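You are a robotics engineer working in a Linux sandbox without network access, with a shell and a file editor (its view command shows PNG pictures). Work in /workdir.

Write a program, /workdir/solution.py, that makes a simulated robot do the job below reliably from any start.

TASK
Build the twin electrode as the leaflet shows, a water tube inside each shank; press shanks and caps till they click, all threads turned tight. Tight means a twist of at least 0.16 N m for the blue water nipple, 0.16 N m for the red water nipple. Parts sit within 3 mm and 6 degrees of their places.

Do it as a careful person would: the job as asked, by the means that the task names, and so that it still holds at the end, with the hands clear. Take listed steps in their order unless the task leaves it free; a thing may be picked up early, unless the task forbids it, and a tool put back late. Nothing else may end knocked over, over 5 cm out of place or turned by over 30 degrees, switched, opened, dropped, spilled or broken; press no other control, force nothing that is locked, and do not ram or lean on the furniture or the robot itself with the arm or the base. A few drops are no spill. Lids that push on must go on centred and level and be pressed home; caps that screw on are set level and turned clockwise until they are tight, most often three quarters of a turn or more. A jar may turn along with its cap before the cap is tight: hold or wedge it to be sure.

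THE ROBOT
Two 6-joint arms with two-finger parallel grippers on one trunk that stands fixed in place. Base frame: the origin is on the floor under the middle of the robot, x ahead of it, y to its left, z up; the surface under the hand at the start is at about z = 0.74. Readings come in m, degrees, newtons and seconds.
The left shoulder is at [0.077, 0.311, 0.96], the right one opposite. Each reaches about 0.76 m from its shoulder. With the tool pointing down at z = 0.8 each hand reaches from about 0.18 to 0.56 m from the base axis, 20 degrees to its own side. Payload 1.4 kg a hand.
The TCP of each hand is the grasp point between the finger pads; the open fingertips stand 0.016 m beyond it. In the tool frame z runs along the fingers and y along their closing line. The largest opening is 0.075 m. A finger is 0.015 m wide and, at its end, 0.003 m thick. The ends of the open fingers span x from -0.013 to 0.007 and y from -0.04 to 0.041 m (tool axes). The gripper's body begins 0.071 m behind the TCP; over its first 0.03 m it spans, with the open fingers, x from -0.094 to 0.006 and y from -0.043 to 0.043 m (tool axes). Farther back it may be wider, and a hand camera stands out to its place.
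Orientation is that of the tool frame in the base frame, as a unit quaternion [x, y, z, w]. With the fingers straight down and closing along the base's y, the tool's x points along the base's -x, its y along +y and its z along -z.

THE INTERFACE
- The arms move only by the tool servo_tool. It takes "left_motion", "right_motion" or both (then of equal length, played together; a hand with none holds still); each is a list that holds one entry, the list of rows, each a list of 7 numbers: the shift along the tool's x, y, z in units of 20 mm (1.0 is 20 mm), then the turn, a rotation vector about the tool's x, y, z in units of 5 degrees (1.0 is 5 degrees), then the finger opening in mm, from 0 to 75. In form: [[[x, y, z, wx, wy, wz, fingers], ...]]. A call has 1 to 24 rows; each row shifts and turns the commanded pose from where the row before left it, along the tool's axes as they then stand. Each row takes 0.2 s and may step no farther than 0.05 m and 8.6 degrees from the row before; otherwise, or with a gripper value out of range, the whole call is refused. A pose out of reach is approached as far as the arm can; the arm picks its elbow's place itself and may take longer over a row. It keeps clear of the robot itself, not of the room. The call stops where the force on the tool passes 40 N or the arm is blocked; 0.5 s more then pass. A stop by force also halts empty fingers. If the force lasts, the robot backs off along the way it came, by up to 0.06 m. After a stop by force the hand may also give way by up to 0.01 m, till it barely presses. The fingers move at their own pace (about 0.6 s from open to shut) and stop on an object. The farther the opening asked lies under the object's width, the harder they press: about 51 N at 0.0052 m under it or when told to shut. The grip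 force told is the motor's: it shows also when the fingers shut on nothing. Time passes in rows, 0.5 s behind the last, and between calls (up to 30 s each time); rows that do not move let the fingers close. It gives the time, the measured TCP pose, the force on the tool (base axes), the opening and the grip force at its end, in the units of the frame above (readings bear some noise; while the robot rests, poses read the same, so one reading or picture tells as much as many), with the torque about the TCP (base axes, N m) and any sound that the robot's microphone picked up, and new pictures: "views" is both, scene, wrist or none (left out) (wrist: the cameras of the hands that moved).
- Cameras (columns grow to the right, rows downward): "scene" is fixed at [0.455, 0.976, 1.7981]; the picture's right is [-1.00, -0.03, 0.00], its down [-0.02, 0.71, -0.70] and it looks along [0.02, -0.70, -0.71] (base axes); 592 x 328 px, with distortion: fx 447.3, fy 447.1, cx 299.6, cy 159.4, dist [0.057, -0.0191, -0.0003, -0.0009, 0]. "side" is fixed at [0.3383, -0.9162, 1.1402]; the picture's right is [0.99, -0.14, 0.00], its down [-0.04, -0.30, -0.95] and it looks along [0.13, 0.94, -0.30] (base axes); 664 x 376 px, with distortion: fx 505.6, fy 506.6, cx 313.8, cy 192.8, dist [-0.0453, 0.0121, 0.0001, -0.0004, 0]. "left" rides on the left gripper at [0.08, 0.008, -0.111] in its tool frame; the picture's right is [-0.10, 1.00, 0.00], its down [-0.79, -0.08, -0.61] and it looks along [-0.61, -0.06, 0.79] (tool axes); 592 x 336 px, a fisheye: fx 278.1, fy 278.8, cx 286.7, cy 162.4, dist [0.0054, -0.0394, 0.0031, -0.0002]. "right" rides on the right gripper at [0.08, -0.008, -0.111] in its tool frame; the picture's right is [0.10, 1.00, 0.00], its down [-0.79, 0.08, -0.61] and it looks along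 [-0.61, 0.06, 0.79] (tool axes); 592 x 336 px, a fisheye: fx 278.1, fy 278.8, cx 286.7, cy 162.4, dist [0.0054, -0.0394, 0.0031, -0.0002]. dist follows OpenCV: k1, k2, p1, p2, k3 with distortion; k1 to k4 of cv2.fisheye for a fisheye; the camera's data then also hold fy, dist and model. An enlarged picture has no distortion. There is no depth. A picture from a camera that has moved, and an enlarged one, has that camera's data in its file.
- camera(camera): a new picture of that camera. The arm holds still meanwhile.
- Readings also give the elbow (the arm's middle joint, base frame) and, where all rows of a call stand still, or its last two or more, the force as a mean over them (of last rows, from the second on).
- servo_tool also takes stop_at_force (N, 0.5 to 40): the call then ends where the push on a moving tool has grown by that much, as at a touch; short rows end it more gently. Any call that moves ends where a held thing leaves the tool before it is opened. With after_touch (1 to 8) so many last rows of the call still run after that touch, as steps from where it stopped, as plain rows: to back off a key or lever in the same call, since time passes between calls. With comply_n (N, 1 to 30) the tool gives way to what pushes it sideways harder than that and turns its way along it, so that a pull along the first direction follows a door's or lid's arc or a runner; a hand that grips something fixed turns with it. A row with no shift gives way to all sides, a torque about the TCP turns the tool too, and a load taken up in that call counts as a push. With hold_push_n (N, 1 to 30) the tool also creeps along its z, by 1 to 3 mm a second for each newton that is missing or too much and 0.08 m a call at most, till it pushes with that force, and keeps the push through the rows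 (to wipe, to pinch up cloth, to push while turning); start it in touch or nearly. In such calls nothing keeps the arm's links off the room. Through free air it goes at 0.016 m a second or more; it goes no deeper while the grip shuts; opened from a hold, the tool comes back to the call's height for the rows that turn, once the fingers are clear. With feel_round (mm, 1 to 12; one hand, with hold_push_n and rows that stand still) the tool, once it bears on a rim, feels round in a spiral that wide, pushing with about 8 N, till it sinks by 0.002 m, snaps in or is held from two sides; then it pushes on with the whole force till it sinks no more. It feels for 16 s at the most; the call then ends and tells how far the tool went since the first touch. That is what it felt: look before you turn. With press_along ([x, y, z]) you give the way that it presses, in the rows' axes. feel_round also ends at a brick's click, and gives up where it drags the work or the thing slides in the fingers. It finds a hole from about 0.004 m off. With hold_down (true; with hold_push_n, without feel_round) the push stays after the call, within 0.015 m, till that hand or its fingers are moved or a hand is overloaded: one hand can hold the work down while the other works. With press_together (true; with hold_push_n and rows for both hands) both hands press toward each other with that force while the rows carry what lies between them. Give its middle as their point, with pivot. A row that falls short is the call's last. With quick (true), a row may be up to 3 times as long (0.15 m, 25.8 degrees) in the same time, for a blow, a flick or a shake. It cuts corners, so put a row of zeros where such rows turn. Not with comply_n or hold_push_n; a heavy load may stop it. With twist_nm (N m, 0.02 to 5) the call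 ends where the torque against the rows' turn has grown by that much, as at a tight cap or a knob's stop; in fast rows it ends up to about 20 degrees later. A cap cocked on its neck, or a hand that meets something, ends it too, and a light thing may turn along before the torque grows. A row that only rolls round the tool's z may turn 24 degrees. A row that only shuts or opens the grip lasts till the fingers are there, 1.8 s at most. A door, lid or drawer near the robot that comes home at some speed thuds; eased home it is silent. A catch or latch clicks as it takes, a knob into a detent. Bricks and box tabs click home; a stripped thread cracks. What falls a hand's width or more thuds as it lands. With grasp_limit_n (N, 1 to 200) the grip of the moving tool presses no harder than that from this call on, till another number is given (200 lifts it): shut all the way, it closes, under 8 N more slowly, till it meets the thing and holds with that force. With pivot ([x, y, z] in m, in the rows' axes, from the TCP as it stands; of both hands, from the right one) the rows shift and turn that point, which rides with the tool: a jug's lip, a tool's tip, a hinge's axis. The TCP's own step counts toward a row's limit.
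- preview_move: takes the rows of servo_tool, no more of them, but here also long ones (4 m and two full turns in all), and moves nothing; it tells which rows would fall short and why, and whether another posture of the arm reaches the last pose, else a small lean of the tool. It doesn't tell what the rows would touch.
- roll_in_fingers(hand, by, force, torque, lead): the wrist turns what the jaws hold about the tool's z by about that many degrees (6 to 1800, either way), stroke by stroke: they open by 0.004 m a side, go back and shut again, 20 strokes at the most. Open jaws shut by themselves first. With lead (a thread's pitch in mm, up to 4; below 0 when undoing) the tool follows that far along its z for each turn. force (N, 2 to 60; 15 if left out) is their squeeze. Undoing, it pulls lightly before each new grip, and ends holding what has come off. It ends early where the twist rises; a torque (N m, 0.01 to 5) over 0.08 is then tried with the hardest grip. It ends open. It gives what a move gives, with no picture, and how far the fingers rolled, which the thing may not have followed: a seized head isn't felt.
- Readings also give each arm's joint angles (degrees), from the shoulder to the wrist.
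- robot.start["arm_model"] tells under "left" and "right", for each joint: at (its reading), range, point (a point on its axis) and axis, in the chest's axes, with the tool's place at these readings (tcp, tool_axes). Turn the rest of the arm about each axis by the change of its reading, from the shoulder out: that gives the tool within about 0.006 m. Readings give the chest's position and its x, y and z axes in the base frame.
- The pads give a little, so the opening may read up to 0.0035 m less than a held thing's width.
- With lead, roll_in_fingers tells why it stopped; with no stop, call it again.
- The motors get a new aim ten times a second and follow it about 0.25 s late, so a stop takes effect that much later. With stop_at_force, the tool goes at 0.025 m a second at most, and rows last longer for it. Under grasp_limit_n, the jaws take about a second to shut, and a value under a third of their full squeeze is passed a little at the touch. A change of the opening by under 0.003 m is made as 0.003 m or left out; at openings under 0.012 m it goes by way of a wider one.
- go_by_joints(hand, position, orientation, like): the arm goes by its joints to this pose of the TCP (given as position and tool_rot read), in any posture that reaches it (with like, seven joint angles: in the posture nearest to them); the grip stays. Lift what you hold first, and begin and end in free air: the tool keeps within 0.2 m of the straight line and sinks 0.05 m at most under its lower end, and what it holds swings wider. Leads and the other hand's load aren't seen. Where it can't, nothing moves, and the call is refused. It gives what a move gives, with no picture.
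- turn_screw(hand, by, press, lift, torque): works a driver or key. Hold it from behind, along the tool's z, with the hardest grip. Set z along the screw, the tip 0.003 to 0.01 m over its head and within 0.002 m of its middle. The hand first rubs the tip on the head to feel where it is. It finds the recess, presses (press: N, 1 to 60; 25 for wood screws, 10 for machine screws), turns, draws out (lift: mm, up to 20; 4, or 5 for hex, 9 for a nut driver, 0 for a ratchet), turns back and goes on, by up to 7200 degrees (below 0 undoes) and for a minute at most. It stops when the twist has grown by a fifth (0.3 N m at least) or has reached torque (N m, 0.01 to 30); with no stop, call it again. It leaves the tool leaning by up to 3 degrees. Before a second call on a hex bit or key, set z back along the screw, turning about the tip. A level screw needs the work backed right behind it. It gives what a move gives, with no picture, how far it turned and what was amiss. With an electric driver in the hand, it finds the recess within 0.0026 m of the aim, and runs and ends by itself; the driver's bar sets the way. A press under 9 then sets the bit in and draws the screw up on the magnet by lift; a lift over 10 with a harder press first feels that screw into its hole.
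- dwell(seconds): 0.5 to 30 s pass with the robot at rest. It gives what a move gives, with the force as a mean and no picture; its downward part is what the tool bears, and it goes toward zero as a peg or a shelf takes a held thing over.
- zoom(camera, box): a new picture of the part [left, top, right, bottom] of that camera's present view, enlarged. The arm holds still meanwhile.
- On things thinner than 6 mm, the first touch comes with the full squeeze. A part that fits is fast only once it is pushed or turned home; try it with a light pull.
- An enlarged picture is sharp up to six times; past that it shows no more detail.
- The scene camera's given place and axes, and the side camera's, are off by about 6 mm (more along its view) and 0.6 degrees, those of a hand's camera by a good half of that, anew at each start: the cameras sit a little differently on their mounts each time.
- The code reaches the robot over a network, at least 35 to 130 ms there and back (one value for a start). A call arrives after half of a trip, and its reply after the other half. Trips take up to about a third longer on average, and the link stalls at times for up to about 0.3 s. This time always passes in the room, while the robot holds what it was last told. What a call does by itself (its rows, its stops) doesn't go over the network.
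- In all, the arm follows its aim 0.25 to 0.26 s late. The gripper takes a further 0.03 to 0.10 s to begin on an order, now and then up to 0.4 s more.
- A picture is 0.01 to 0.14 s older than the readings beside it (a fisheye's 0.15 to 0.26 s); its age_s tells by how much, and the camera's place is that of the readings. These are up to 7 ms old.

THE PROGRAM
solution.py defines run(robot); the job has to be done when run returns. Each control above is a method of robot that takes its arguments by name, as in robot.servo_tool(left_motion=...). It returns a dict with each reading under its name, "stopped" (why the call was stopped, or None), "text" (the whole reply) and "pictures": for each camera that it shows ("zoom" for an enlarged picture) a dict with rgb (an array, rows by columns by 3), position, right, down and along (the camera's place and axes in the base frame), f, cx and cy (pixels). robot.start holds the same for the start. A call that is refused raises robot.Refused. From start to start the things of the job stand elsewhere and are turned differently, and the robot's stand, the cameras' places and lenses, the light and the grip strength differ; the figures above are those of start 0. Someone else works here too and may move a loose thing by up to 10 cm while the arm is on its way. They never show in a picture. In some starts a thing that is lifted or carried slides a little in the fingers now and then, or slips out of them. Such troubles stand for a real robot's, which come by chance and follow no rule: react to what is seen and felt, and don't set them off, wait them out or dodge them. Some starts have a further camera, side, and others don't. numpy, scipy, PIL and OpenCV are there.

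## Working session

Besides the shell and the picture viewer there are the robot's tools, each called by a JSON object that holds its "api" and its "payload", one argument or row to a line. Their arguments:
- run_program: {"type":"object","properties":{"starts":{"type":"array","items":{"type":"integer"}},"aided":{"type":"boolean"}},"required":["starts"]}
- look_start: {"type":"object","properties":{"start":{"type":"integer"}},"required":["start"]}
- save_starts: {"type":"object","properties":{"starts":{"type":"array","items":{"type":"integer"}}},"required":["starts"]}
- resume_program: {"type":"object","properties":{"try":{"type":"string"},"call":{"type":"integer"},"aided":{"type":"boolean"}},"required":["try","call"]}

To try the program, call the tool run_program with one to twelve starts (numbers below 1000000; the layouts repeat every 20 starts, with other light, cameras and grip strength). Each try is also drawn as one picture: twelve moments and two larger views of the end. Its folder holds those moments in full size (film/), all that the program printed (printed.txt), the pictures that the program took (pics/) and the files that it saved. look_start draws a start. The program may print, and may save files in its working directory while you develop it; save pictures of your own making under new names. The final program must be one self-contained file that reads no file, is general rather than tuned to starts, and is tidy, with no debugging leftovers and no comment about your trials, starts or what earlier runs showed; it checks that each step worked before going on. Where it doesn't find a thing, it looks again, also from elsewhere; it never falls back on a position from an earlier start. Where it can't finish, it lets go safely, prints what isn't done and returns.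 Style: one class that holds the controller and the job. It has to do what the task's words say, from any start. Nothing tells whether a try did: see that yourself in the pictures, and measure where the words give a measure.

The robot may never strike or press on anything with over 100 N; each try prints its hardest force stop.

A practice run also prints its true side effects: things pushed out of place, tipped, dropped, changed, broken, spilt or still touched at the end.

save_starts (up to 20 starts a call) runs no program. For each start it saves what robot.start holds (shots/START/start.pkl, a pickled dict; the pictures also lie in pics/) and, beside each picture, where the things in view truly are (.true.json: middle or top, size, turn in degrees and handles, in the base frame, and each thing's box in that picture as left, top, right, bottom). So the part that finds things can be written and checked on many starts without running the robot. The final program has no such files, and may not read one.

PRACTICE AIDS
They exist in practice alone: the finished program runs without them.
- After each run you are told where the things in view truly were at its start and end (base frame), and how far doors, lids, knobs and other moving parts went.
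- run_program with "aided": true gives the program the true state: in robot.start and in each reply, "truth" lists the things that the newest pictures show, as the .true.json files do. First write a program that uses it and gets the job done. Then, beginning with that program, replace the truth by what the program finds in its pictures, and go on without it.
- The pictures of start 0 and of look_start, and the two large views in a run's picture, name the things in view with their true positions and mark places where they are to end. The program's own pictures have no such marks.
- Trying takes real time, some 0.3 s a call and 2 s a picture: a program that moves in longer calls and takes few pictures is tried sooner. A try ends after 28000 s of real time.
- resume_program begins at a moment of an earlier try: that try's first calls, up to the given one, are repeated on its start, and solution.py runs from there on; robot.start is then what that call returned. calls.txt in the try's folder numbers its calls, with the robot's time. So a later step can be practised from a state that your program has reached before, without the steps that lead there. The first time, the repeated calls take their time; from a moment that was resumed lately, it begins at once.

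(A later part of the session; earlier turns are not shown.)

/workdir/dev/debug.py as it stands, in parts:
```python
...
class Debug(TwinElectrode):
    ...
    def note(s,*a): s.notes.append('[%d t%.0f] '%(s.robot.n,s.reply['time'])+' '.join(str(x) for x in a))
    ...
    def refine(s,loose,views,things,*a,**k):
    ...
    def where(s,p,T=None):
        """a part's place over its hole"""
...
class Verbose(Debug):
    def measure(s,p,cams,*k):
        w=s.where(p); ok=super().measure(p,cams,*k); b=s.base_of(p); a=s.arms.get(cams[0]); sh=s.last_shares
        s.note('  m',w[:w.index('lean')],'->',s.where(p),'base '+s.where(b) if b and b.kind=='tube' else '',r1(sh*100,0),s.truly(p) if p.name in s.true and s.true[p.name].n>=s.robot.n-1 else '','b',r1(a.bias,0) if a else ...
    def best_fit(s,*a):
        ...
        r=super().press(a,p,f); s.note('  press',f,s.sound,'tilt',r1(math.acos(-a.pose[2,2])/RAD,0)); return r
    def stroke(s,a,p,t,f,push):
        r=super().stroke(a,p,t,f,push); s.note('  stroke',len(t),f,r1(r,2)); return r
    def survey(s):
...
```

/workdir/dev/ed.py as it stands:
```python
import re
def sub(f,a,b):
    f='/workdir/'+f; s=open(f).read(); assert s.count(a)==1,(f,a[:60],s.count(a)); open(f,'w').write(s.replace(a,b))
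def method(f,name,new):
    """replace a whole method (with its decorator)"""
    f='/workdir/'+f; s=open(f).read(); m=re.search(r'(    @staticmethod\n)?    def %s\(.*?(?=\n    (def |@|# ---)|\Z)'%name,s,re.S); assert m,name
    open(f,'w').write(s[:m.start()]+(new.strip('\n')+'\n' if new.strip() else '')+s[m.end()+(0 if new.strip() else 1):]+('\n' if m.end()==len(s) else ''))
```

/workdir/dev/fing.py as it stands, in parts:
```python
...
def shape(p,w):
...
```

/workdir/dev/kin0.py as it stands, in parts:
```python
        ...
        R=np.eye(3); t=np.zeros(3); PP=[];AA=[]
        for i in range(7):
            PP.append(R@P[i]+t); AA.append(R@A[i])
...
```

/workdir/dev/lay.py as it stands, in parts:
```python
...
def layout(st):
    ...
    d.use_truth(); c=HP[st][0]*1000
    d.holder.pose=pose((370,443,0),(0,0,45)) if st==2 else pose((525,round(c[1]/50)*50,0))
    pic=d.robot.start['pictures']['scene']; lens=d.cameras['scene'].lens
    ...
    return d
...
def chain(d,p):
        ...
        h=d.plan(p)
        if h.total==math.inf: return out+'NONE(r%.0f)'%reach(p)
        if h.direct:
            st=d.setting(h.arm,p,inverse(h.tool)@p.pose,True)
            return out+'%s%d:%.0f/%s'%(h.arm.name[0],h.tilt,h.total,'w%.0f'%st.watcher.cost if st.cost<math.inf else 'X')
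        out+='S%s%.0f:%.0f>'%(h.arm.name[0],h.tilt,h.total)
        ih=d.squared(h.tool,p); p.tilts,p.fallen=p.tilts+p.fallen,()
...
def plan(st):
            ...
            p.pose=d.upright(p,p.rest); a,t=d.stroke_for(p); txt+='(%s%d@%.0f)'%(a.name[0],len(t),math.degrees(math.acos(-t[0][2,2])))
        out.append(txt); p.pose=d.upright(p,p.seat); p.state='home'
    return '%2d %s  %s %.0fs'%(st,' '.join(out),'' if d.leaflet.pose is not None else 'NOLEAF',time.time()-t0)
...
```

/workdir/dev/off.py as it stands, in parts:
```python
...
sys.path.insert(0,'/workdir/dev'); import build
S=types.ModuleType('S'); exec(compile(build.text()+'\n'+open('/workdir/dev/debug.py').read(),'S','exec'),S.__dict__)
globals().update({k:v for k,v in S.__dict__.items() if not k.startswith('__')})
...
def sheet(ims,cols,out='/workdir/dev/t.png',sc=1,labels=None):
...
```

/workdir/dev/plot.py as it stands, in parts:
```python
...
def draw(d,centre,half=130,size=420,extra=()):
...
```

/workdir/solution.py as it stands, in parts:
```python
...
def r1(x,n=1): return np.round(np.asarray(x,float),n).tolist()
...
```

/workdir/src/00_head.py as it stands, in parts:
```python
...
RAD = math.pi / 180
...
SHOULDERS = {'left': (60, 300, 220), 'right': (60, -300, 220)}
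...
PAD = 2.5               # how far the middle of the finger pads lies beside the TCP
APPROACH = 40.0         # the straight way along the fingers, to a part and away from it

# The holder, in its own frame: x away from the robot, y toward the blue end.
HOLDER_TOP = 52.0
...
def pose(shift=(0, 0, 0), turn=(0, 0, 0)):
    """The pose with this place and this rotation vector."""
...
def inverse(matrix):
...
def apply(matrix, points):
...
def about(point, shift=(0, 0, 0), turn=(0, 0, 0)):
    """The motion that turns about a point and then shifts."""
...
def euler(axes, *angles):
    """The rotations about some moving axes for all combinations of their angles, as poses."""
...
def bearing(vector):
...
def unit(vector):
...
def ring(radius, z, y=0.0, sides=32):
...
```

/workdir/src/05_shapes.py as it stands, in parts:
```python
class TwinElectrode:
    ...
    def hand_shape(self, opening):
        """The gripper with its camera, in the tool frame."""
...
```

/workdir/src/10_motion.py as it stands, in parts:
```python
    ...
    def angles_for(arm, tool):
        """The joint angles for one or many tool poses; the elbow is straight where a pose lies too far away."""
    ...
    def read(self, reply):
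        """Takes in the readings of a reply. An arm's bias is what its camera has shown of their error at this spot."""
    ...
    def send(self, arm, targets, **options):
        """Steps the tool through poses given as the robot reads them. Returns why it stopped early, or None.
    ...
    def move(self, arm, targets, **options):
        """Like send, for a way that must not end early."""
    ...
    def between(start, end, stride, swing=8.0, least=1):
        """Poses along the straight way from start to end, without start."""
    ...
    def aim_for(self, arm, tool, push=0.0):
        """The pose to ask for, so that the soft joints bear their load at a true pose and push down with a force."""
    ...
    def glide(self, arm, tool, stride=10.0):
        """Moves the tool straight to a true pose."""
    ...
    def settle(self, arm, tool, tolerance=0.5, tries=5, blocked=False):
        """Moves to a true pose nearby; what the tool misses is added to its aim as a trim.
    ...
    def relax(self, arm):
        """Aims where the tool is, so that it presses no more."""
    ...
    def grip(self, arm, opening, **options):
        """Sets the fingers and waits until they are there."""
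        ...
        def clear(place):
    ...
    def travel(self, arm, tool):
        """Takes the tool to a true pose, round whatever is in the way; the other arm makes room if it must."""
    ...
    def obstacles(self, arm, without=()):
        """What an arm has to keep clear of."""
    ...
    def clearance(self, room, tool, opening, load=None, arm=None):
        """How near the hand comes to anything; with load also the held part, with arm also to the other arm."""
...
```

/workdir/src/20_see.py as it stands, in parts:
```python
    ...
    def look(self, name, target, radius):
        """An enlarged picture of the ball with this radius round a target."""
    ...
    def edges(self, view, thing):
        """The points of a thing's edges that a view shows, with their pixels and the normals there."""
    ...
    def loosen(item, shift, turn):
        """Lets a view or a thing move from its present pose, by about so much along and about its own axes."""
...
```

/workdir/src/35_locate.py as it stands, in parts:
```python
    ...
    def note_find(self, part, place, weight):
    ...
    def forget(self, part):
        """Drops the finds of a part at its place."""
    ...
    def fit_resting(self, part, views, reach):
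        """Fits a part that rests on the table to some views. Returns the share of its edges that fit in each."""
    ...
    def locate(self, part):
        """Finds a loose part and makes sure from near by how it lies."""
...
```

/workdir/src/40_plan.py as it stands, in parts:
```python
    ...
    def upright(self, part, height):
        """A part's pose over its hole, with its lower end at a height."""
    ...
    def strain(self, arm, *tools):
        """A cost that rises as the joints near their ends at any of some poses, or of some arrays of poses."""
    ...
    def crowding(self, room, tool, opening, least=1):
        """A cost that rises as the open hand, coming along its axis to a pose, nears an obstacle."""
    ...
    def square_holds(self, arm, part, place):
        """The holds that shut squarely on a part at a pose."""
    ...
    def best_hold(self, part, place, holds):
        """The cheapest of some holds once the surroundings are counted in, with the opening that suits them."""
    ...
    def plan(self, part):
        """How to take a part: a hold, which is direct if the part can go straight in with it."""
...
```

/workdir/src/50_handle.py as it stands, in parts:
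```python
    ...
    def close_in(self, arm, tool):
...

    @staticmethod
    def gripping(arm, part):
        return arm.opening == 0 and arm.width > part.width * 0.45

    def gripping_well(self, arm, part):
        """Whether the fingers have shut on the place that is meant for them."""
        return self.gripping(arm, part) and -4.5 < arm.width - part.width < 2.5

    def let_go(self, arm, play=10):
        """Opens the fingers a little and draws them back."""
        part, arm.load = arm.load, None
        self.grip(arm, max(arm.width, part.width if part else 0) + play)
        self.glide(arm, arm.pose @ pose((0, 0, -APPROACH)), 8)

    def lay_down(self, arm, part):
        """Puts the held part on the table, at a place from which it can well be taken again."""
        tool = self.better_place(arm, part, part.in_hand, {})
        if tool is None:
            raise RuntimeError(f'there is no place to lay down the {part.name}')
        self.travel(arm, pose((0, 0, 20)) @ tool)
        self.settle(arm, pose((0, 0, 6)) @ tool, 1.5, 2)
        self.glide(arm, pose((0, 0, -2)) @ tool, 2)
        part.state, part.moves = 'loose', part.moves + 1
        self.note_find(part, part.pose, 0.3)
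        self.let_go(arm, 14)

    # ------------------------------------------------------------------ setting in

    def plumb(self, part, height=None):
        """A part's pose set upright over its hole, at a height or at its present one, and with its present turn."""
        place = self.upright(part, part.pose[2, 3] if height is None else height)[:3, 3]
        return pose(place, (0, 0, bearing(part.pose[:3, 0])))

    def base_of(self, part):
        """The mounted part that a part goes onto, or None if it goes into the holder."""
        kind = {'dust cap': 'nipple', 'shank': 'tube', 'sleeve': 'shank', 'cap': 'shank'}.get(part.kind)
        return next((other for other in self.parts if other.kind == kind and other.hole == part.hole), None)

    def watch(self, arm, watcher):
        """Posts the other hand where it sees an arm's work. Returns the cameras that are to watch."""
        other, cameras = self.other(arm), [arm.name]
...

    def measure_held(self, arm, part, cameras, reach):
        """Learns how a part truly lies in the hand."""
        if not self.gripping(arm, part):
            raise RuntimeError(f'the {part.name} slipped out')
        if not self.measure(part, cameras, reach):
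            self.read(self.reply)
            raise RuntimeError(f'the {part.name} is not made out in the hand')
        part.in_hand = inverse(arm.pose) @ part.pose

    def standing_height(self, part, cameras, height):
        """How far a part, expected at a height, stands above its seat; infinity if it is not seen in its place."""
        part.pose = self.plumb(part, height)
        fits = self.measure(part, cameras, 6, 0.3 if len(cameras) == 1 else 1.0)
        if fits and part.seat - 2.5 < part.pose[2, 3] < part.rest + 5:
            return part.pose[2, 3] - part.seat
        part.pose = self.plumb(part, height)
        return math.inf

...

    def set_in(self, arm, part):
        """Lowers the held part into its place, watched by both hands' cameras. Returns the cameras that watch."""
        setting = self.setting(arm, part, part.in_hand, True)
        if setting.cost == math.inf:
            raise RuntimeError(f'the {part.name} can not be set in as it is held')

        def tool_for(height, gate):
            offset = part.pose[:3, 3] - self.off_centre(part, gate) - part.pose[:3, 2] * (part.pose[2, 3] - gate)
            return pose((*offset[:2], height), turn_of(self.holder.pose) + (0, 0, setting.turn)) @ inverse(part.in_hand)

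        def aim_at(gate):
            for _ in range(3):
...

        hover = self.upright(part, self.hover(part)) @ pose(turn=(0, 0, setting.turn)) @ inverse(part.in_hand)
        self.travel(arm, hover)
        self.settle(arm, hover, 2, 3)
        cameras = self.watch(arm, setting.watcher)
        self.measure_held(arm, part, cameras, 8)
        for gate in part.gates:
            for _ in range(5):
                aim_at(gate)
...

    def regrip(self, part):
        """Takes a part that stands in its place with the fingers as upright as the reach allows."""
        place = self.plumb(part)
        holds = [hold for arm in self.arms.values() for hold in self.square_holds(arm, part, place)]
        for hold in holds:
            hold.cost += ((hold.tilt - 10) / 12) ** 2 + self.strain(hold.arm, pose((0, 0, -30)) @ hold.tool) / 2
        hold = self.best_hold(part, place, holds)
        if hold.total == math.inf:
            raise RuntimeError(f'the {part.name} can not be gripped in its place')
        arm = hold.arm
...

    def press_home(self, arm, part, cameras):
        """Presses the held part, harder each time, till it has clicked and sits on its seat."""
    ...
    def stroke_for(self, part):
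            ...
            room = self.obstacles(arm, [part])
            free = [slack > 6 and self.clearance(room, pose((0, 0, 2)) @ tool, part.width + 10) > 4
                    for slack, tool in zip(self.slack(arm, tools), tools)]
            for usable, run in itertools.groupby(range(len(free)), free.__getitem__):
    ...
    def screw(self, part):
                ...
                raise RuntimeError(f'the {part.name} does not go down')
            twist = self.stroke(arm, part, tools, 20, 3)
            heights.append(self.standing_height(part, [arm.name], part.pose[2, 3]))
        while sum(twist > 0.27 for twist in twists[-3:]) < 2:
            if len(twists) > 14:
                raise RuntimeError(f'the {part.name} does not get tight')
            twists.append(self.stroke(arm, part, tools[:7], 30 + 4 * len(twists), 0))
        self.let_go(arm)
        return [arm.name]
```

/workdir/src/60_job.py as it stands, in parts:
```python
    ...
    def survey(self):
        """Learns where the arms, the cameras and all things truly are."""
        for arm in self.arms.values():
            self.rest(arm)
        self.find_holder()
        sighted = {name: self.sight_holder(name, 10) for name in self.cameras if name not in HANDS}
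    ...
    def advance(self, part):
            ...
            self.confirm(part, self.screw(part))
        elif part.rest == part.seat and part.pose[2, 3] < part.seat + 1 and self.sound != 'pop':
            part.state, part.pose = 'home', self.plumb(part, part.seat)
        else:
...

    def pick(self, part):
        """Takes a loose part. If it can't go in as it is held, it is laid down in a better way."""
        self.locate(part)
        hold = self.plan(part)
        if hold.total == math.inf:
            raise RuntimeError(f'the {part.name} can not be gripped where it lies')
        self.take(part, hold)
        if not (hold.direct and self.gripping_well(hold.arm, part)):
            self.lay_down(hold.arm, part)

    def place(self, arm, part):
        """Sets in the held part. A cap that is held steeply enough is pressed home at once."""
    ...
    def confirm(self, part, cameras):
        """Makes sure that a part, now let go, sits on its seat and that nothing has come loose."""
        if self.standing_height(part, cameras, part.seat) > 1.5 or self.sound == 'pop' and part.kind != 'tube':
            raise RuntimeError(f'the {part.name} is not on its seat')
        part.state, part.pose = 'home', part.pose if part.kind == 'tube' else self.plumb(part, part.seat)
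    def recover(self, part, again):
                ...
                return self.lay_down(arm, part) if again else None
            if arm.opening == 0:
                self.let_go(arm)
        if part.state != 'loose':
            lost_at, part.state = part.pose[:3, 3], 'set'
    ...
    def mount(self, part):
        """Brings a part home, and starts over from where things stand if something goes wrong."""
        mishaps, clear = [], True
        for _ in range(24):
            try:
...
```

```bash
cd /workdir; for r in 40 49 52 67 54; do echo == $r; grep -h "heard\|STEP" runs/024_start$r/notes.txt | grep -B1 heard | sed -E 's/\| stops.*//' | grep -v "^--" | tr -s ' ' | tr '\n' ' ' | sed -E 's/ t[0-9]+\]/]/g' | cut -c1-1200; echo; done
```

```text
== 40
[402] STEP blue dust cap held [428] < heard: snap [447] STEP red dust cap held [469] < heard: snap [609] STEP long shank set [625] < heard: snap [699] STEP short shank set [716] < heard: snap [824] STEP long shank's welding cap set [843] < heard: snap [982] STEP short shank's welding cap set [1002] < heard: snap  

== 49
[370] STEP blue dust cap held [395] < heard: snap [414] STEP red dust cap held [439] < heard: snap [576] STEP long shank set [592] < heard: snap [665] STEP short shank set [683] < heard: snap [684] < heard: pop [688] < heard: snap [803] STEP long shank's welding cap held [820] < heard: pop [822] < heard: snap [825] STEP long shank's welding cap set [844] < heard: snap [893] STEP short shank's welding cap set [908] < heard: snap 

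== 52
[701] STEP blue dust cap set [716] < heard: snap  [752] STEP red dust cap set [770] < heard: snap  [883] STEP long shank set [900] < heard: snap  [983] STEP short shank set [999] < heard: snap  [1130] STEP long shank's welding cap set [1146] < heard: snap  [1186] STEP short shank's welding cap set [1201] < heard: snap  

== 67
[438] STEP blue dust cap held [460] < heard: snap [478] STEP red dust cap held [500] < heard: snap [647] STEP long shank set [664] < heard: snap [730] STEP short shank set [748] < heard: snap [847] STEP long shank's welding cap set [864] < heard: snap [909] STEP short shank's welding cap held [925] < heard: pop [926] < heard: snap [929] STEP short shank's welding cap set [947] < heard: snap 

== 54
[512] STEP blue dust cap held [534] < heard: snap  [553] STEP red dust cap held [574] < heard: snap  [681] STEP long shank set [695] < heard: snap  
```

```bash
cd /workdir/dev; cat > e.py <<'E'
from ed import *
F='src/50_handle.py'
method(F,'take','''
    def approach(self, part, hold):
        """Brings the fingers to a loose part, after a last look at it. Returns the tool pose to which they went."""
        arm, before = hold.arm, part.pose
        arm.opening = hold.opening
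        self.travel(arm, hold.tool @ pose((0, 0, -APPROACH)))
        self.grip(arm, hold.opening)
        view = self.look(arm.name, apply(part.pose, part.shape.centre), part.shape.radius + 22)
        if self.fit_resting(part, [view], 8)[0] < 0.5:
            raise RuntimeError(f'the {part.name} is not where it was seen')
        point = (0, 0, apply(inverse(before), hold.tool[:3, 3])[2])
        tool = pose(apply(part.pose, point) - apply(before, point)) @ hold.tool
        self.close_in(arm, tool)
        return tool

    def shove(self, part, push):
        """Shifts a part along the table with the shut fingers."""
        arm, tool = push.arm, self.approach(part, push)
        self.forget(part)
        part.pose = push.place
        self.note_find(part, part.pose, 0.3)
        self.glide(arm, pose(push.way) @ tool, 3)
        self.glide(arm, pose(push.way - 8 * unit(push.way)) @ tool, 3)
        self.glide(arm, arm.pose @ pose((0, 0, -APPROACH)), 8)

    def take(self, part, hold):
        """Grips a loose part and lifts it clear."""
        arm = hold.arm
        self.approach(part, hold)
        self.close_on(arm, part, 30)
        self.forget(part)
        lift = 15 if part.tilts else 26
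        part.state, part.tilts, part.fallen = 'held', part.tilts + part.fallen, ()
        self.glide(arm, pose((0, 0, lift)) @ arm.pose, 5)
''')
method(F,'measure','''
    def measure(self, part, views, reach, play=1.5):
        """Fits a part, what it goes onto and the holder to views from several sides. Returns how well the part fits.

        play is how far the part may be to the side of where it is thought to be.
        """
        views, base = [Record(**vars(view)) for view in views], self.base_of(part)
        tubes = [base] if base and base.kind == 'tube' else []
        loose = [self.loosen(part, (play, play, 2), (2.5 * play, 2.5 * play, part.spin)), *views]
        loose += [self.loosen(tube, 0.5, (1, 1, 0.01)) for tube in tubes]
        return np.sort(self.best_fit(loose, views, [part, *tubes, *self.fixtures(part)], reach))[-2:].mean()

    def search_fingers(self, arm, part, views):
        """Looks for a part at all places to which it may have slid or turned between the fingers."""
        options = []
        for x, z, turn in itertools.product(range(-12, 13, 6), range(-12, 13, 6), range(-30, 31, 15)):
            part.pose = arm.pose @ about((0, 0, part.depth), (x, 0, z), (0, turn, 0)) @ part.in_hand
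            shares = self.refine([self.loosen(part, 2.5, (6, 6, part.spin))], views, [part], (14, 8, 4, 2))[:, 0]
            options.append(((shares - 0.3) @ [len(self.edges(view, part)[0]) ** 0.5 for view in views], part.pose))
        part.pose = max(options, key=lambda option: option[0])[1]
''')
method(F,'measure_held','''
    def measure_held(self, arm, part, cameras, reach):
        """Learns how a part truly lies in the hand."""
        if not self.gripping(arm, part):
            raise RuntimeError(f'the {part.name} slipped out')
        views = self.views_of(part, cameras)
        fits = [(self.measure(part, views, reach), part.pose)]
        if fits[0][0] < 0.62:
            self.search_fingers(arm, part, views)
            fits.append((self.measure(part, views, 2) - 0.05, part.pose))
        share, place = max(fits, key=lambda fit: fit[0])
        if share > 0.48:
            part.in_hand = inverse(arm.pose) @ place
        part.pose = arm.pose @ part.in_hand
        if share <= 0.48:
            raise RuntimeError(f'the {part.name} is not made out in the hand')
''')
sub(F,'''        fits = self.measure(part, cameras, 6, 0.3 if len(cameras) == 1 else 1.0)
        if fits and part''','''        share = self.measure(part, self.views_of(part, cameras), 6, 0.3 if len(cameras) == 1 else 1.0)
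        if share > 0.48 and part''')
sub(F,'''    def set_in(self, arm, part):
        """Lowers the held part into its place, watched by both hands' cameras. Returns the cameras that watch."""
        setting = self.setting(arm, part, part.in_hand, True)
        if setting.cost == math.inf:
            raise RuntimeError(f'the {part.name} can not be set in as it is held')

''','''    def bring_over(self, arm, part):
        """Holds a part over its place and measures it there. Returns its turn and the cameras that watch."""
        for _ in range(3):
            setting = self.setting(arm, part, part.in_hand, True)
            if setting.cost == math.inf:
                break
            hover = self.upright(part, self.hover(part)) @ pose(turn=(0, 0, setting.turn)) @ inverse(part.in_hand)
            self.travel(arm, hover)
            self.settle(arm, hover, 2, 3)
            cameras, planned = self.watch(arm, setting.watcher), part.in_hand
            self.measure_held(arm, part, cameras, 8)
            slid = inverse(planned) @ part.in_hand
            if np.linalg.norm(apply(slid, (0, 0, part.hold)) - (0, 0, part.hold)) < 6 and slid[2, 2] > math.cos(6 * RAD):
                return setting.turn, cameras
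        raise RuntimeError(f'the {part.name} can not be set in as it is held')

    def set_in(self, arm, part):
        """Lowers the held part into its place, watched by both hands' cameras. Returns the cameras that watch."""
''')
sub(F,'(0, 0, setting.turn)) @ inverse(part.in_hand)\n\n        def aim_at','(0, 0, turn)) @ inverse(part.in_hand)\n\n        def aim_at')
sub(F,'''        hover = self.upright(part, self.hover(part)) @ pose(turn=(0, 0, setting.turn)) @ inverse(part.in_hand)
        self.travel(arm, hover)
        self.settle(arm, hover, 2, 3)
        cameras = self.watch(arm, setting.watcher)
        self.measure_held(arm, part, cameras, 8)
        for gate''','''        turn, cameras = self.bring_over(arm, part)
        for gate''')
sub(F,'''            hold.cost += ((hold.tilt - 10) / 12) ** 2 + self.strain(hold.arm, pose((0, 0, -30)) @ hold.tool) / 2
''','''            leans = [hold.tool @ pose(turn=(0, lean, 0)) for lean in (-5, 5)]
            hold.cost += ((hold.tilt - 10) / 12) ** 2 + self.strain(hold.arm, pose((0, 0, -30)) @ hold.tool, *leans) / 2
''')
method(F,'press_home','''
    def seated(self, part):
        """Whether a part, as it was last measured, is on its seat and nothing has been heard to come loose."""
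        return abs(part.pose[2, 3] - part.seat) < {None: 1.4, 'snap': 2.3, 'pop': 0}[self.sound]

    def press_home(self, arm, part, cameras):
        """Presses the held part, harder each time, till it has clicked and sits on its seat."""
        self.grip(arm, 0, grasp_limit_n=200)
        self.measure_held(arm, part, cameras, 3)
        for force in (21, 26, 30):
            if part.pose[2, 3] > part.seat + 3:
                self.sound = None
            self.press(arm, part, force)
            self.measure_held(arm, part, cameras, 5)
            if self.seated(part) and (self.sound or force > 21):
                return
            if np.linalg.norm(self.off_centre(part, part.pose[2, 3] + 4)) > 4:
                break
        raise RuntimeError(f'the {part.name} does not go home')
''')
sub(F,'''            free = [slack > 6 and self.clearance(room, pose((0, 0, 2)) @ tool, part.width + 10) > 4
                    for slack, tool in zip(self.slack(arm, tools), tools)]''',
'''            slacks = np.minimum(self.slack(arm, tools), self.slack(arm, tools @ pose((0, 0, -APPROACH))) + 3)
            free = [slack > 6 and self.clearance(room, pose((0, 0, 2)) @ tool, part.width + 10) > 4
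                    for slack, tool in zip(slacks, tools)]''')
method(F,'stroke','''
    def stroke(self, arm, part, tools, force, push, pauses):
        """Turns a nipple through some tool poses and comes back open. Returns the most twist at a pause, in N m."""
        arm.trim = arm.trim / 2
        self.settle(arm, tools[0], 1.5, 2)
        self.grip(arm, 0, grasp_limit_n=force)
        if not self.gripping_well(arm, part):
            raise RuntimeError(f'the fingers missed the {part.name}')
        back, twists = [self.aim_for(arm, tool) for tool in tools[::-1]], []
        for run in np.array_split([self.aim_for(arm, tool, push) for tool in tools[1:-1]] + back[:1], pauses):
            stop = self.send(arm, [*run, run[-1]])
            twists.append(arm.moment[2])
            if stop:
                break
        self.relax(arm)
        self.grip(arm, part.width + 10)
        reached = np.argmax([np.trace(inverse(aim) @ arm.aim) for aim in back])
        self.move(arm, self.between(arm.aim, back[reached], 10) + back[reached + 1:])
        return max(twists)
''')
sub(F,'twist = self.stroke(arm, part, tools, 20, 3)','twist = self.stroke(arm, part, tools, 20, 3, 1)')
sub(F,'''        while sum(twist > 0.27 for twist in twists[-3:]) < 2:
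            if len(twists) > 14:
                raise RuntimeError(f'the {part.name} does not get tight')
            twists.append(self.stroke(arm, part, tools[:7], 30 + 4 * len(twists), 0))
''','''        while sum(twist > (0.27 if len(twists) < 8 else 0.2) for twist in twists[-3:]) < 2:
            if len(twists) > 14:
                raise RuntimeError(f'the {part.name} does not get tight')
            twists.append(self.stroke(arm, part, tools[:7], 30 + 4 * len(twists), 0, len(tools[1:7])))
''')
J='src/60_job.py'
sub(J,'''        elif part.rest == part.seat and part.pose[2, 3] < part.seat + 1 and self.sound != 'pop':
''','''        elif self.seated(part) and (part.rest == part.seat or self.sound == 'snap'):
''')
method(J,'pick','''
    def pick(self, part):
        """Takes a loose part. One that lies badly is pushed, or laid down in a better way, first."""
        self.locate(part)
        hold = self.plan(part)
        if hold.total == math.inf:
            return self.shove(part, self.best_push(part))
        self.take(part, hold)
        if not (hold.direct and self.gripping_well(hold.arm, part)):
            self.lay_down(hold.arm, part)
''')
sub(J,'''        if self.standing_height(part, cameras, part.seat) > 1.5 or self.sound == 'pop' and part.kind != 'tube':
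''','''        if self.standing_height(part, cameras, part.seat) == math.inf or not self.seated(part):
''')
sub(J,'''        for arm in self.arms.values():
            self.relax(arm)
            if part.state''','''        for arm in [arm for arm in self.arms.values() if arm.opening == 0]:
            self.relax(arm)
            if part.state''')
sub(J,'''            if arm.opening == 0:
                self.let_go(arm)
        if part.state != 'loose':''','''            self.let_go(arm)
        if part.state != 'loose':''')
sub(J,'''        mishaps, clear = [], True
''','''        mishaps, clear, self.sound = [], True, None
''')
P='src/40_plan.py'
s=open('/workdir/'+P).read()
s=s.rstrip('\n')+'''

    @staticmethod
    def awkwardness(room, part, place):
        """A cost that rises where a part lies far from both shoulders or close to something."""
        point = apply(place, (0, 0, part.hold))
        reach = min(np.linalg.norm((point - shoulder)[:2]) for shoulder in SHOULDERS.values())
        gap = np.linalg.norm((room.points - point)[:, :2], axis=1).min() - part.width / 2
        return max(0, reach - 620) / 4 + 300 / (max(gap, 0) + 12)

    def shifts(self, part):
        """The ways to better a part's place by a push: the point pushed, its way, the part's new pose and a cost."""
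        room, centre = self.obstacles(self.arms['left'], [part]), apply(part.pose, part.shape.centre)
        least = min(self.gap(room, part.shape, pose((0, 0, 3)) @ part.pose), 2) - 2
        heights = (part.length / 2,) + (6, part.length - 6) * int(part.length > 30)
        for height, way in itertools.product(heights, ring(45, 0, sides=24)):
            point = apply(part.pose, (0, 0, height))
            turn = np.cross(point - centre, way)[2] / ((part.length / 3.5) ** 2 + (point - centre) @ (point - centre))
            midway, place = (about(point, share * way, (0, 0, share * turn / RAD)) @ part.pose for share in (0.3, 1))
            cost = self.awkwardness(room, part, place) - self.awkwardness(room, part, part.pose)
            if cost < -1.5 and min(self.gap(room, part.shape, pose((0, 0, 3)) @ at) for at in (midway, place)) > least:
                yield point, way, place, cost

    def best_push(self, part):
        """The best stroke of the shut fingers that shifts a part to where it is easier to grip."""
        turns = euler('ZYZ', range(0, 360, 12), 180 - np.array([-24, 0, 20, 35, 44, 51, 56]), range(-90, 91, 30))
        turns[:, :3, 3] = -16 * turns[:, :3, 2] + np.outer(np.abs(turns[:, 2, :2]) @ (6, 3), (0, 0, 1))
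        lead, options = part.width / 2 + 11, []
        for (point, way, place, cost), level, arm in itertools.product(self.shifts(part), (3, 8, 14.5), self.arms.values()):
            tools = pose((*(point - lead * unit(way))[:2], level)) @ turns
            way = way + 9 * unit(way)
            costs = cost + level / 4 + self.strain(arm, tools, tools @ pose((0, 0, -APPROACH)), pose(way) @ tools)
            options += [Record(arm=arm, tool=tools[k], cost=costs[k], way=way, place=place, opening=0.0)
                        for k in np.flatnonzero((costs < math.inf) & (level < part.width - 5))]
        rooms = {name: (self.obstacles(arm), self.obstacles(arm, [part])) for name, arm in self.arms.items()}
        best = Record(total=math.inf)
        for push in sorted(options, key=lambda push: push.cost)[:40000]:
            if push.cost + 2 > best.total:
                break
            before, after = rooms[push.arm.name]
            push.total = push.cost + self.crowding(before, push.tool, 0)
            if push.total < best.total and all(self.crowding(after, pose(share * push.way) @ push.tool, 0) < 5
                                               for share in (0.3, 0.6, 1)):
                best = push
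        if best.total == math.inf:
            raise RuntimeError(f'the {part.name} can be neither gripped nor pushed where it lies')
        return best
'''
open('/workdir/'+P,'w').write(s)
E
python3 e.py; cat > push.py <<'E'
from plot import *
ims=[];L=[]
for st,i in [tuple(map(int,a.split(':'))) for a in sys.argv[1:]]:
    d=layout(st); p=d.parts[i]; c=apply(p.pose,p.shape.centre)
    for q in d.parts[:i]: q.pose=d.upright(q,q.seat); q.state='home'
    for k in range(4):
        t0=time.time(); h=d.plan(p); print(st,p.name,'r%.0f'%reach(p),'plan',h.total,'%.0fs'%(time.time()-t0))
        if h.total<math.inf: break
        try: u=d.best_push(p)
        except RuntimeError as e: print(e); break
        print('  push',u.arm.name,r1(u.total),r1(u.cost),'way',r1(u.way,0),'tip',r1(apply(u.tool,(0,0,16))),'z',r1(u.tool[:3,2],2),'x',r1(u.tool[:3,0],2),r1(d.angles_for(u.arm,u.tool),0),'%.0fs'%(time.time()-t0))
        ims.append(draw(d,c,extra=[apply(u.tool,q) for _,q in d.hand_shape(0).pieces]+[apply(u.place,p.shape.skin)])); L.append('%d %d'%(st,k)); p.pose=u.place
sheet(ims,3,labels=L)
E
export OMP_NUM_THREADS=1; python3 push.py 1:6 13:10 14:7
```

```text
1 long shank r574 plan inf 8s
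  push left 3.4 0.7 way [-0.0, -54.0, 0.0] tip [580.0, 126.9, 5.3] z [0.28, -0.2, -0.94] x [-0.95, 0.07, -0.3] [-15.0, 67.0, 52.0, 43.0, 7.0, -10.0] 48s
1 long shank r596 plan 12.474712643869378 6s
13 long shank's welding cap r715 plan inf 0s
  push left 0.8 -1.8 way [14.0, 52.0, 0.0] tip [723.1, 25.6, 7.6] z [0.76, -0.34, -0.56] x [0.1, 0.9, -0.41] [-26.0, 82.0, 43.0, -0.0, -2.0, 59.0] 0s
13 long shank's welding cap r712 plan inf 0s
  push left -1.6 -2.9 way [-52.0, -14.0, 0.0] tip [758.0, 92.4, 12.6] z [0.67, -0.49, -0.56] x [0.28, 0.86, -0.41] [-16.0, 84.0, 36.0, 6.0, 17.0, 72.0] 0s
13 long shank's welding cap r675 plan 8.579511050423246 0s
14 short shank r705 plan 7.126061206402185 0s
```

View /workdir/dev/t.png

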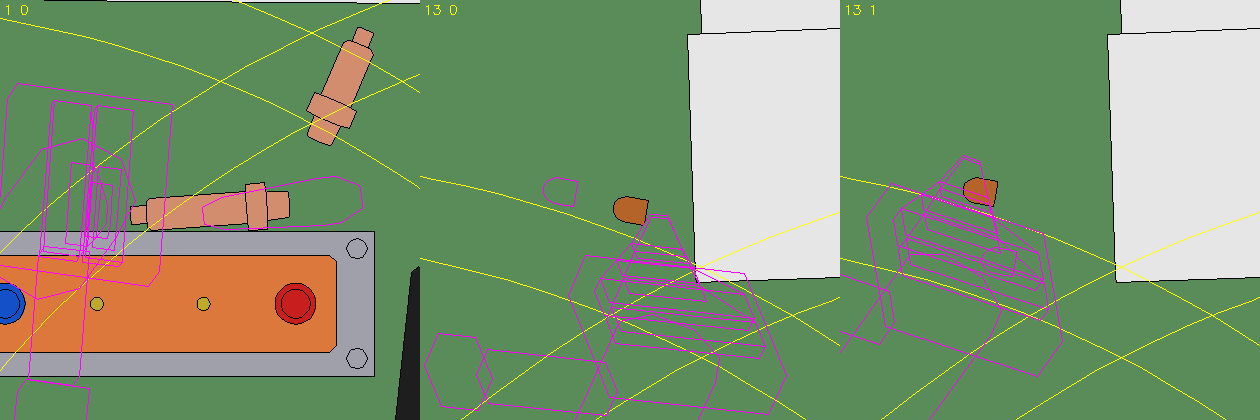

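```bash
cd /workdir/dev; cat > e.py <<'E'
from ed import *
F='src/50_handle.py'
method(F,'shove','''
    def shove(self, part, push):
        """Sets the shut fingers down beside a part and shifts it along the table."""
        arm, tool = push.arm, self.approach(part, push)
        self.forget(part)
        part.pose = push.place
        self.note_find(part, part.pose, 0.3)
        back = push.way - 8 * unit(push.way)
        for shift in (-STEP_UP, push.way - STEP_UP, back - STEP_UP, back):
            self.glide(arm, pose(shift) @ tool, 3)
        self.glide(arm, arm.pose @ pose((0, 0, -APPROACH)), 8)
''')
sub('src/00_head.py','''to a part and away from it
''','''to a part and away from it
STEP_UP = np.array([0.0, 0.0, 15.0])
''')
method('src/40_plan.py','best_push','''
    def best_push(self, part):
        """The best stroke of the shut fingers that shifts a part to where it is easier to grip."""
        turns = euler('ZYZ', range(0, 360, 12), 180 - np.array([-24, 0, 20, 35, 44, 51, 56]), range(-90, 91, 30))
        turns[:, :3, 3] = -16 * turns[:, :3, 2] + np.outer(np.abs(turns[:, 2, :2]) @ (6, 3), (0, 0, 1))
        lead, options = part.width / 2 + 11, []
        for (point, way, place, cost), level, arm in itertools.product(self.shifts(part), (3, 8, 14.5), self.arms.values()):
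            tools = pose((*(point - lead * unit(way))[:2], level)) @ turns
            way, overhang = way + 9 * unit(way), np.minimum(turns[:, :3, 2] @ unit(way), 0)
            costs = cost + level / 4 + 12 * overhang ** 2
            costs += self.strain(arm, tools, pose(STEP_UP) @ tools @ pose((0, 0, -APPROACH)), pose(way) @ tools)
            options += [Record(arm=arm, tool=pose(STEP_UP) @ tools[k], cost=costs[k], way=way, place=place, opening=0.0)
                        for k in np.flatnonzero((costs < math.inf) & (level < part.width - 5))]
        rooms = {name: (self.obstacles(arm), self.obstacles(arm, [part])) for name, arm in self.arms.items()}
        best = Record(total=math.inf)
        for push in sorted(options, key=lambda push: push.cost)[:40000]:
            if push.cost + 1.5 > best.total:
                break
            (before, after), low = rooms[push.arm.name], pose(-STEP_UP) @ push.tool
            gap = self.clearance(before, low, 0)
            if gap > 2 and push.cost + 10 / gap < best.total and self.crowding(before, push.tool, 0) < 2:
                gap = min(gap, *(self.clearance(after, pose(share * push.way) @ low, 0) for share in (0.3, 0.6, 1)))
                push.total = push.cost + 10 / gap if gap > 2 else math.inf
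                best = min(best, push, key=lambda push: push.total)
        if best.total == math.inf:
            raise RuntimeError(f'the {part.name} can be neither gripped nor pushed where it lies')
        return best
''')
D='dev/debug.py'
sub(D,'''    def measure(s,p,cams,*k):
        w=s.where(p); ok=super().measure(p,cams,*k); b=s.base_of(p); a=s.arms.get(cams[0]); sh=s.last_shares''','''    def search_fingers(s,a,p,v):
        s.note('  SEARCH'); super().search_fingers(a,p,v)
    def shove(s,p,u):
        s.note('  SHOVE',u.arm.name,r1(u.total),r1(u.way,0),r1(apply(u.tool,(0,0,16))),r1(u.tool[:3,2],2)); s.taking=True
        try: super().shove(p,u)
        finally: s.taking=False
    def measure(s,p,cams,*k):
        w=s.where(p); ok=super().measure(p,cams,*k); b=s.base_of(p); a=s.arms.get(cams[0].camera); sh=s.last_shares''')
sub(D,'''    def stroke(s,a,p,t,f,push):
        r=super().stroke(a,p,t,f,push)''','''    def stroke(s,a,p,t,f,*k):
        r=super().stroke(a,p,t,f,*k)''')
sub('dev/lay.py','''        if h.total==math.inf: return out+'NONE(r%.0f)'%reach(p)
''','''        if h.total==math.inf:
            try: u=d.best_push(p)
            except RuntimeError: return out+'NONE(r%.0f)'%reach(p)
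            out+='PUSH(r%.0f):%.0f>'%(reach(p),u.total); p.pose=u.place; continue
''')
sub('dev/lay.py','range(5)','range(7)')
sub('dev/lay.py','''        out.append(txt); p.pose''','''        if p.kind in('dust cap','shank','cap'):
            p.pose=d.upright(p,p.rest); h=d.best_regrip(p); txt+='[%s%d]'%(h.arm.name[0],h.tilt) if h.total<math.inf else '[NOREGRIP]'
        out.append(txt); p.pose''')
sub('dev/lay.py',"round(c[1]/50)*50,0))","50 if st==11 else round(c[1]/50)*50,0))")
sub(F,'''    def regrip(self, part):
        """Takes a part that stands in its place with the fingers as upright as the reach allows."""
        place = self.plumb(part)
        holds = [hold for arm in self.arms.values() for hold in self.square_holds(arm, part, place)]
        for hold in holds:
            leans = [hold.tool @ pose(turn=(0, lean, 0)) for lean in (-5, 5)]
            hold.cost += ((hold.tilt - 10) / 12) ** 2 + self.strain(hold.arm, pose((0, 0, -30)) @ hold.tool, *leans) / 2
        hold = self.best_hold(part, place, holds)
''','''    def best_regrip(self, part):
        """The hold of a part that stands in its place with the fingers as upright as the reach allows."""
        place = self.plumb(part)
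        holds = [hold for arm in self.arms.values() for hold in self.square_holds(arm, part, place)]
        for hold in holds:
            leans = [hold.tool @ pose(turn=(0, lean, 0)) for lean in (-5, 5)]
            hold.cost += ((hold.tilt - 10) / 12) ** 2 + self.strain(hold.arm, pose((0, 0, -30)) @ hold.tool, *leans) / 2
        return self.best_hold(part, place, holds)

    def regrip(self, part):
        """Takes a part that stands in its place, to press it. Returns the arm and the cameras that watch."""
        place, hold = self.plumb(part), self.best_regrip(part)
''')
E
python3 e.py; export OMP_NUM_THREADS=1; time python3 lay.py
```

```text
 0 l57:6/w8(l21@10) r-50:7/w7(r21@10) l18:4/w8[l18] r18:5/w8[r18] l34:3/w3 r42:3/w3 l-50:8/w2[l26] Sr0:4>r80:7/w3[r26] l34:4/w8 r34:4/w8 l63:9/w7[l26] r-50:8/w7[r26]   35s
 1 l-42:6/w6(l22@10) r-42:6/w7(l17@26) l18:4/w8[l18] r34:5/w8[l26] l26:3/w3 l42:4/w3 PUSH(r574):5>Sl48:12>l70:6/w3[l18] Sr36:8>l70:6/w3[l18] l34:3/w8 r42:4/w9 Sl24:5>l70:6/w8[l18] r-50:11/w7[l26]   90s
 2 l-58:7/w9(l22@10) l70:12/w7(l22@10) l0:5/w7[l10] l18:4/w8[l10] l18:3/w3 l26:3/w3 Sl0:7>l70:6/w3[l10] Sl0:4>l63:6/w7[l10] l26:4/w9 l18:4/w8 l57:6/w9[l10] l-50:8/w14[l10]   35s
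 3 Sl0:2>l63:5/w7(l22@10) l63:5/w8(l19@18) l18:4/w8[l18] l26:5/w8[l18] l34:3/w3 r48:4/w3 Sl0:3>l70:5/w3[l18] r57:5/w3[l18] l26:4/w8 r53:5/w9 Sl0:3>l57:6/w8[l18] Sr12:4>l57:5/w8[l18]   53s
 4 Sl0:3>l63:5/w8(l22@10) r-42:6/w7(l17@26) l34:6/w8[l18] r42:5/w8[l26] l26:3/w3 r48:4/w3 Sl18:5>l57:5/w3[l18] r57:6/w3[l18] l34:4/w8 l34:4/w8 Sl36:7>l63:6/w8[l18] l70:7/w8[l26]   57s
 5 l63:7/w8(r9@18) Sr23:7>r53:5/w7(r22@10) l42:5/w8[r26] r18:4/w8[r18] l42:3/w3 r34:4/w3 l-58:13/w13[r18] Sr0:3>r70:5/w3[r18] r34:4/w8 r26:4/w8 l-50:11/w7[r26] Sr24:6>l70:6/w8[r18]   47s
 6 Sl0:2>l53:5/w8(l21@10) r-42:6/w7(r21@10) l42:5/w8[l18] r26:5/w8[r18] l34:3/w3 r34:4/w3 l80:7/w3[l26] Sr0:3>l57:5/w4[r26] Sl12:6>l34:4/w8 r42:4/w9 l70:6/w8[l26] r-58:8/w8[r26]   58s
 7 l53:5/w7(l22@10) Sl24:6>r53:5/w8(r17@18) l26:4/w7[l18] r26:5/w8[r26] l34:3/w3 r48:4/w3 Sl0:10>l57:5/w3[l18] r80:7/w3[l26] l34:4/w8 l34:4/w8 l-50:8/w6[l26] Sr12:5>l57:6/w8[l26]   49s
 8 Sl24:4>l57:5/w7(l22@10) r70:6/w8(l19@18) l26:4/w8[l18] l26:4/w8[l18] l34:3/w3 r48:4/w3 Sl24:6>l57:5/w3[l18] Sl24:7>r57:5/w3[l18] l34:4/w8 r48:4/w9 l70:6/w8[l18] l53:8/w8[l18]   53s
 9 r57:6/w8(l22@10) r-50:7/w7(r17@18) l26:4/w7[l18] r26:5/w8[r26] l34:3/w3 r42:4/w3 l70:7/w3[l18] r-50:9/w10[l26] l34:4/w8 l34:4/w8 Sl0:4>r63:6/w8[l26] r90:10/w11[l26]   34s
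10 l53:5/w7(l22@10) r-58:11/w16(r17@18) l26:5/w7[l18] r42:5/w8[r26] l34:3/w3 r48:4/w3 l63:5/w3[l18] r80:7/w3[l26] l34:4/w8 l42:4/w9 Sl24:6>l57:6/w8[l26] r63:6/w8[l26]   47s
11 Sl48:6>l63:5/w8(l22@10) r-58:12/w16(r17@18) l48:5/w7[l18] r26:5/w8[r26] l34:3/w3 r42:4/w3 l70:6/w3[l18] r80:12/w3[l26] l26:4/w8 l48:4/w9 l80:7/w8[l26] r57:6/w8[l26]   38s
12 l-42:6/w7(l22@10) l57:5/w8(r17@18) l42:5/w7[l18] l42:5/w8[r26] l34:3/w3 r48:4/w3 l70:6/w3[l18] Sl39:13>r57:5/w3[l26] l34:4/w8 r42:4/w8 l70:7/w8[l26] r57:5/w8[l26]   44s
13 l48:5/w8(r9@18) r-50:7/w6(r22@10) l53:8/w8[r26] r18:4/w8[r18] l42:3/w3 r26:4/w3 l57:5/w3[r18] Sr0:3>r70:5/w3[r18] r34:4/w8 r26:4/w8 NONE(r715)[r26] Sr72:8>r57:6/w8[r18]   53s
14 Sl0:2>r-58:8/w18(l17@18) r-42:6/w7(r22@10) l42:5/w8[l26] r18:4/w8[r18] l42:3/w3 r34:4/w3 l57:5/w3[r26] Sr12:7>r57:5/w3[r18] r42:4/w8 r34:4/w8 l-50:8/w7[r26] r70:7/w8[r18]   39s
15 Sl0:2>l53:5/w7(l22@10) r-58:8/w7(r17@18) l48:5/w7[l18] r26:5/w8[r26] l34:3/w3 r34:4/w3 Sl0:4>l57:5/w3[l18] Sr12:5>l70:6/w3[l26] l48:4/w8 l34:4/w8 l80:9/w7[l26] l57:6/w8[l26]   53s
16 Sr0:2>l63:6/w8(l21@10) r-42:6/w7(r21@10) l18:4/w8[l18] r26:5/w8[r18] l34:3/w3 r34:4/w3 l-58:8/w11[l26] Sr3:7>l57:5/w4[r26] l48:4/w9 r34:4/w8 l-50:9/w7[l26] r57:5/w8[r26]   56s
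17 l70:6/w8(l22@10) Sr12:5>l63:6/w8(l19@18) l18:5/w8[l18] l34:5/w8[l18] l34:3/w3 r48:4/w3 Sl0:3>l70:5/w3[l18] r63:5/w3[l18] l26:4/w8 r48:4/w9 l80:10/w8[l18] r90:8/w9[l18]   39s
18 Sl36:5>r53:5/w8(l21@10) l63:8/w8(r21@10) l18:4/w7[l18] r26:4/w7[r18] l34:3/w3 r34:4/w3 r70:8/w3[l26] Sr0:3>r63:5/w3[r26] l34:4/w8 r34:4/w8 Sl0:3>r63:6/w8[l26] l53:8/w8[r26]   68s
19 Sl0:2>l57:5/w8(l22@10) l-50:9/w15(l17@26) l18:4/w8[l18] r48:5/w8[l26] l34:3/w3 r48:4/w3 l70:11/w3[l18] r80:9/w3[l18] l34:4/w8 l34:4/w8 l90:10/w10[l18] Sr0:4>l57:6/w8[l26]   46s
real	8m29.918s
user	16m38.858s
sys	0m2.161s
```

```bash
cd /workdir/dev; export OMP_NUM_THREADS=1; cat > t8.py <<'E'
from plot import *
d=layout(13); i=10; part=d.parts[i]; self=d
for q in d.parts[:i]: q.pose=d.upright(q,q.seat); q.state='home'
print(r1(d.leaflet.pose[:3,3]),r1(bearing(d.leaflet.pose[:3,0])),r1(d.holder.pose[:3,3]),r1(apply(part.pose,part.shape.centre)))
turns = euler('ZYZ', range(0, 360, 6), 180 - np.array([44,48, 51, 54,56,58,60]), range(-105, 106, 15))
turns[:, :3, 3] = -16 * turns[:, :3, 2] + np.outer(np.abs(turns[:, 2, :2]) @ (6, 3), (0, 0, 1))
for (point, way, place, cost) in d.shifts(part):
  for arm in d.arms.values():
    before,after=d.obstacles(arm), d.obstacles(arm,[part]); out=[]
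    for level in (3,8):
        tools = pose((*(point - 19 * unit(way))[:2], level)) @ turns; w=way+9*unit(way)
        sl=np.min([d.slack(arm,t) for t in (tools, pose(STEP_UP) @ tools @ pose((0, 0, -APPROACH)), pose(w) @ tools)],axis=0)
        for k in np.flatnonzero(sl>-4):
            g=d.clearance(before,tools[k],0)
            if g>0: out.append((min(g,5)+min(sl[k],6)/2,g,sl[k],min(d.clearance(after,pose(s*w)@tools[k],0) for s in(.3,.6,1)),d.crowding(before,pose(STEP_UP)@tools[k],0),level,r1(Rotation.from_matrix(tools[k][:3,:3]).as_euler('ZYZ',degrees=True),0)))
    if out: print(r1(way,0),r1(cost),arm.name,len(out),[(r1(o[1:6]),o[6]) for o in sorted(out)[::-1][:2]])
E
python3 t8.py
```

```text
[689.9, -208.8, 0.0] 1.9 [525.0, -100.0, 0.0] [728.0, 44.0, 8.0]
[12.0, 43.0, 0.0] -4.3 left 257 [([2.9, 5.6, 5.8, 1.0, 8.0], [18.0, 120.0, -75.0]), ([2.1, 10.1, 11.4, 1.1, 8.0], [-18.0, 126.0, 90.0])]
[0.0, 45.0, 0.0] -7.2 left 95 [([1.6, 12.7, 5.8, 1.2, 8.0], [-18.0, 120.0, 75.0]), ([1.6, 9.3, 8.9, 1.2, 8.0], [-18.0, 122.0, 75.0])]
[-12.0, 43.0, 0.0] -9.8 left 32 [([1.2, 5.3, -3.2, inf, 8.0], [-6.0, 122.0, -45.0]), ([0.4, 6.4, -0.4, inf, 8.0], [-12.0, 124.0, -60.0])]
[-22.0, 39.0, 0.0] -11.9 left 18 [([0.8, 5.7, -7.1, 1.0, 8.0], [0.0, 122.0, -60.0]), ([0.6, 9.9, -7.8, 2.4, 8.0], [0.0, 120.0, -60.0])]
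[-32.0, 32.0, 0.0] -13.2 left 14 [([0.3, 7.6, -15.1, 1.7, 8.0], [0.0, 120.0, -60.0]), ([0.0, 5.4, 11.9, 0.5, 8.0], [-42.0, 124.0, 75.0])]
[-39.0, 22.0, 0.0] -13.5 left 30 [([0.6, 8.1, 8.9, 0.5, 8.0], [-42.0, 122.0, 75.0]), ([0.4, 8.0, 5.8, 0.5, 8.0], [-48.0, 120.0, 75.0])]
[-43.0, 12.0, 0.0] -12.8 left 45 [([2.0, 6.3, 9.2, 0.5, 8.0], [-42.0, 120.0, 60.0]), ([1.3, 8.2, 9.2, 0.5, 8.0], [-36.0, 120.0, 60.0])]
[-45.0, 0.0, 0.0] -10.7 left 62 [([3.2, 7.3, 9.2, 0.5, 8.0], [-42.0, 120.0, 60.0]), ([2.7, 9.3, 9.2, 0.5, 8.0], [-36.0, 120.0, 60.0])]
[-43.0, -12.0, 0.0] -6.9 left 76 [([3.7, 7.2, 12.2, 0.5, 8.0], [-36.0, 122.0, 60.0]), ([3.6, 9.3, 9.2, 0.4, 8.0], [-42.0, 120.0, 60.0])]
```

```bash
cd /workdir/dev; cat > e.py <<'E'
from ed import *
P='src/40_plan.py'
method(P,'shifts','''
    def shifts(self, part):
        """The pushes that better a part's place: where the fingertips start, their way, the new pose and a cost."""
        room, centre = self.obstacles(self.arms['left'], [part]), apply(part.pose, part.shape.centre)
        least = min(self.gap(room, part.shape, pose((0, 0, 3)) @ part.pose), 2) - 2
        heights = (part.length / 2,) + (6, part.length - 6) * int(part.length > 30)
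        for height, direction in itertools.product(heights, ring(1, 0, sides=24)):
            point, way = apply(part.pose, (0, 0, height)), 45 * direction
            skin = apply(part.pose, part.shape.skin) - point
            lead = -(skin @ direction)[np.abs(np.cross(skin, direction)[:, 2]) < 8].min()
            turn = np.cross(point - centre, way)[2] / ((part.length / 3.5) ** 2 + (point - centre) @ (point - centre))
            midway, place = (about(point, share * way, (0, 0, share * turn / RAD)) @ part.pose for share in (0.3, 1))
            cost = self.awkwardness(room, part, place) - self.awkwardness(room, part, part.pose)
            free = min(self.gap(room, part.shape, pose((0, 0, 3)) @ at) for at in (midway, place)) > least
            if lead < 24 and cost < -1.5 and free:
                yield (point - (lead + 13) * direction) * (1, 1, 0), way + 8 * direction, place, cost
''')
sub(P,'''        lead, options = part.width / 2 + 11, []
        for (point, way, place, cost), level, arm in itertools.product(self.shifts(part), (3, 8, 14.5), self.arms.values()):
            tools = pose((*(point - lead * unit(way))[:2], level)) @ turns
            way, overhang = way + 9 * unit(way), np.minimum(turns[:, :3, 2] @ unit(way), 0)
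''','''        options = []
        for (start, way, place, cost), level, arm in itertools.product(self.shifts(part), (3, 8, 14.5), self.arms.values()):
            tools, overhang = pose(start + (0, 0, level)) @ turns, np.minimum(turns[:, :3, 2] @ unit(way), 0)
''')
E
python3 e.py; export OMP_NUM_THREADS=1; python3 push.py 13:10 1:6
```

```text
13 long shank's welding cap r715 plan inf 0s
  push left 1.1 -2.9 way [0.0, 53.0, 0.0] tip [728.0, 19.8, 25.5] z [0.83, 0.0, -0.56] x [0.0, -1.0, -0.0] [-25.0, 78.0, 50.0, -1.0, -20.0, -104.0] 0s
13 long shank's welding cap r701 plan inf 0s
  push left -1.6 -3.6 way [-26.0, 46.0, 0.0] tip [740.9, 66.7, 27.6] z [0.83, 0.0, -0.56] x [-0.28, -0.87, -0.41] [-20.0, 78.0, 45.0, 2.0, -16.0, -71.0] 0s
13 long shank's welding cap r668 plan 7.854913154885638 0s
1 long shank r574 plan inf 6s
  push left 5.4 2.9 way [-0.0, -53.0, 0.0] tip [580.0, 125.3, 32.7] z [0.18, -0.55, -0.82] x [-0.95, 0.12, -0.29] [-9.0, 69.0, 46.0, 47.0, 31.0, -2.0] 19s
1 long shank r596 plan 12.474712643869378 4s
```

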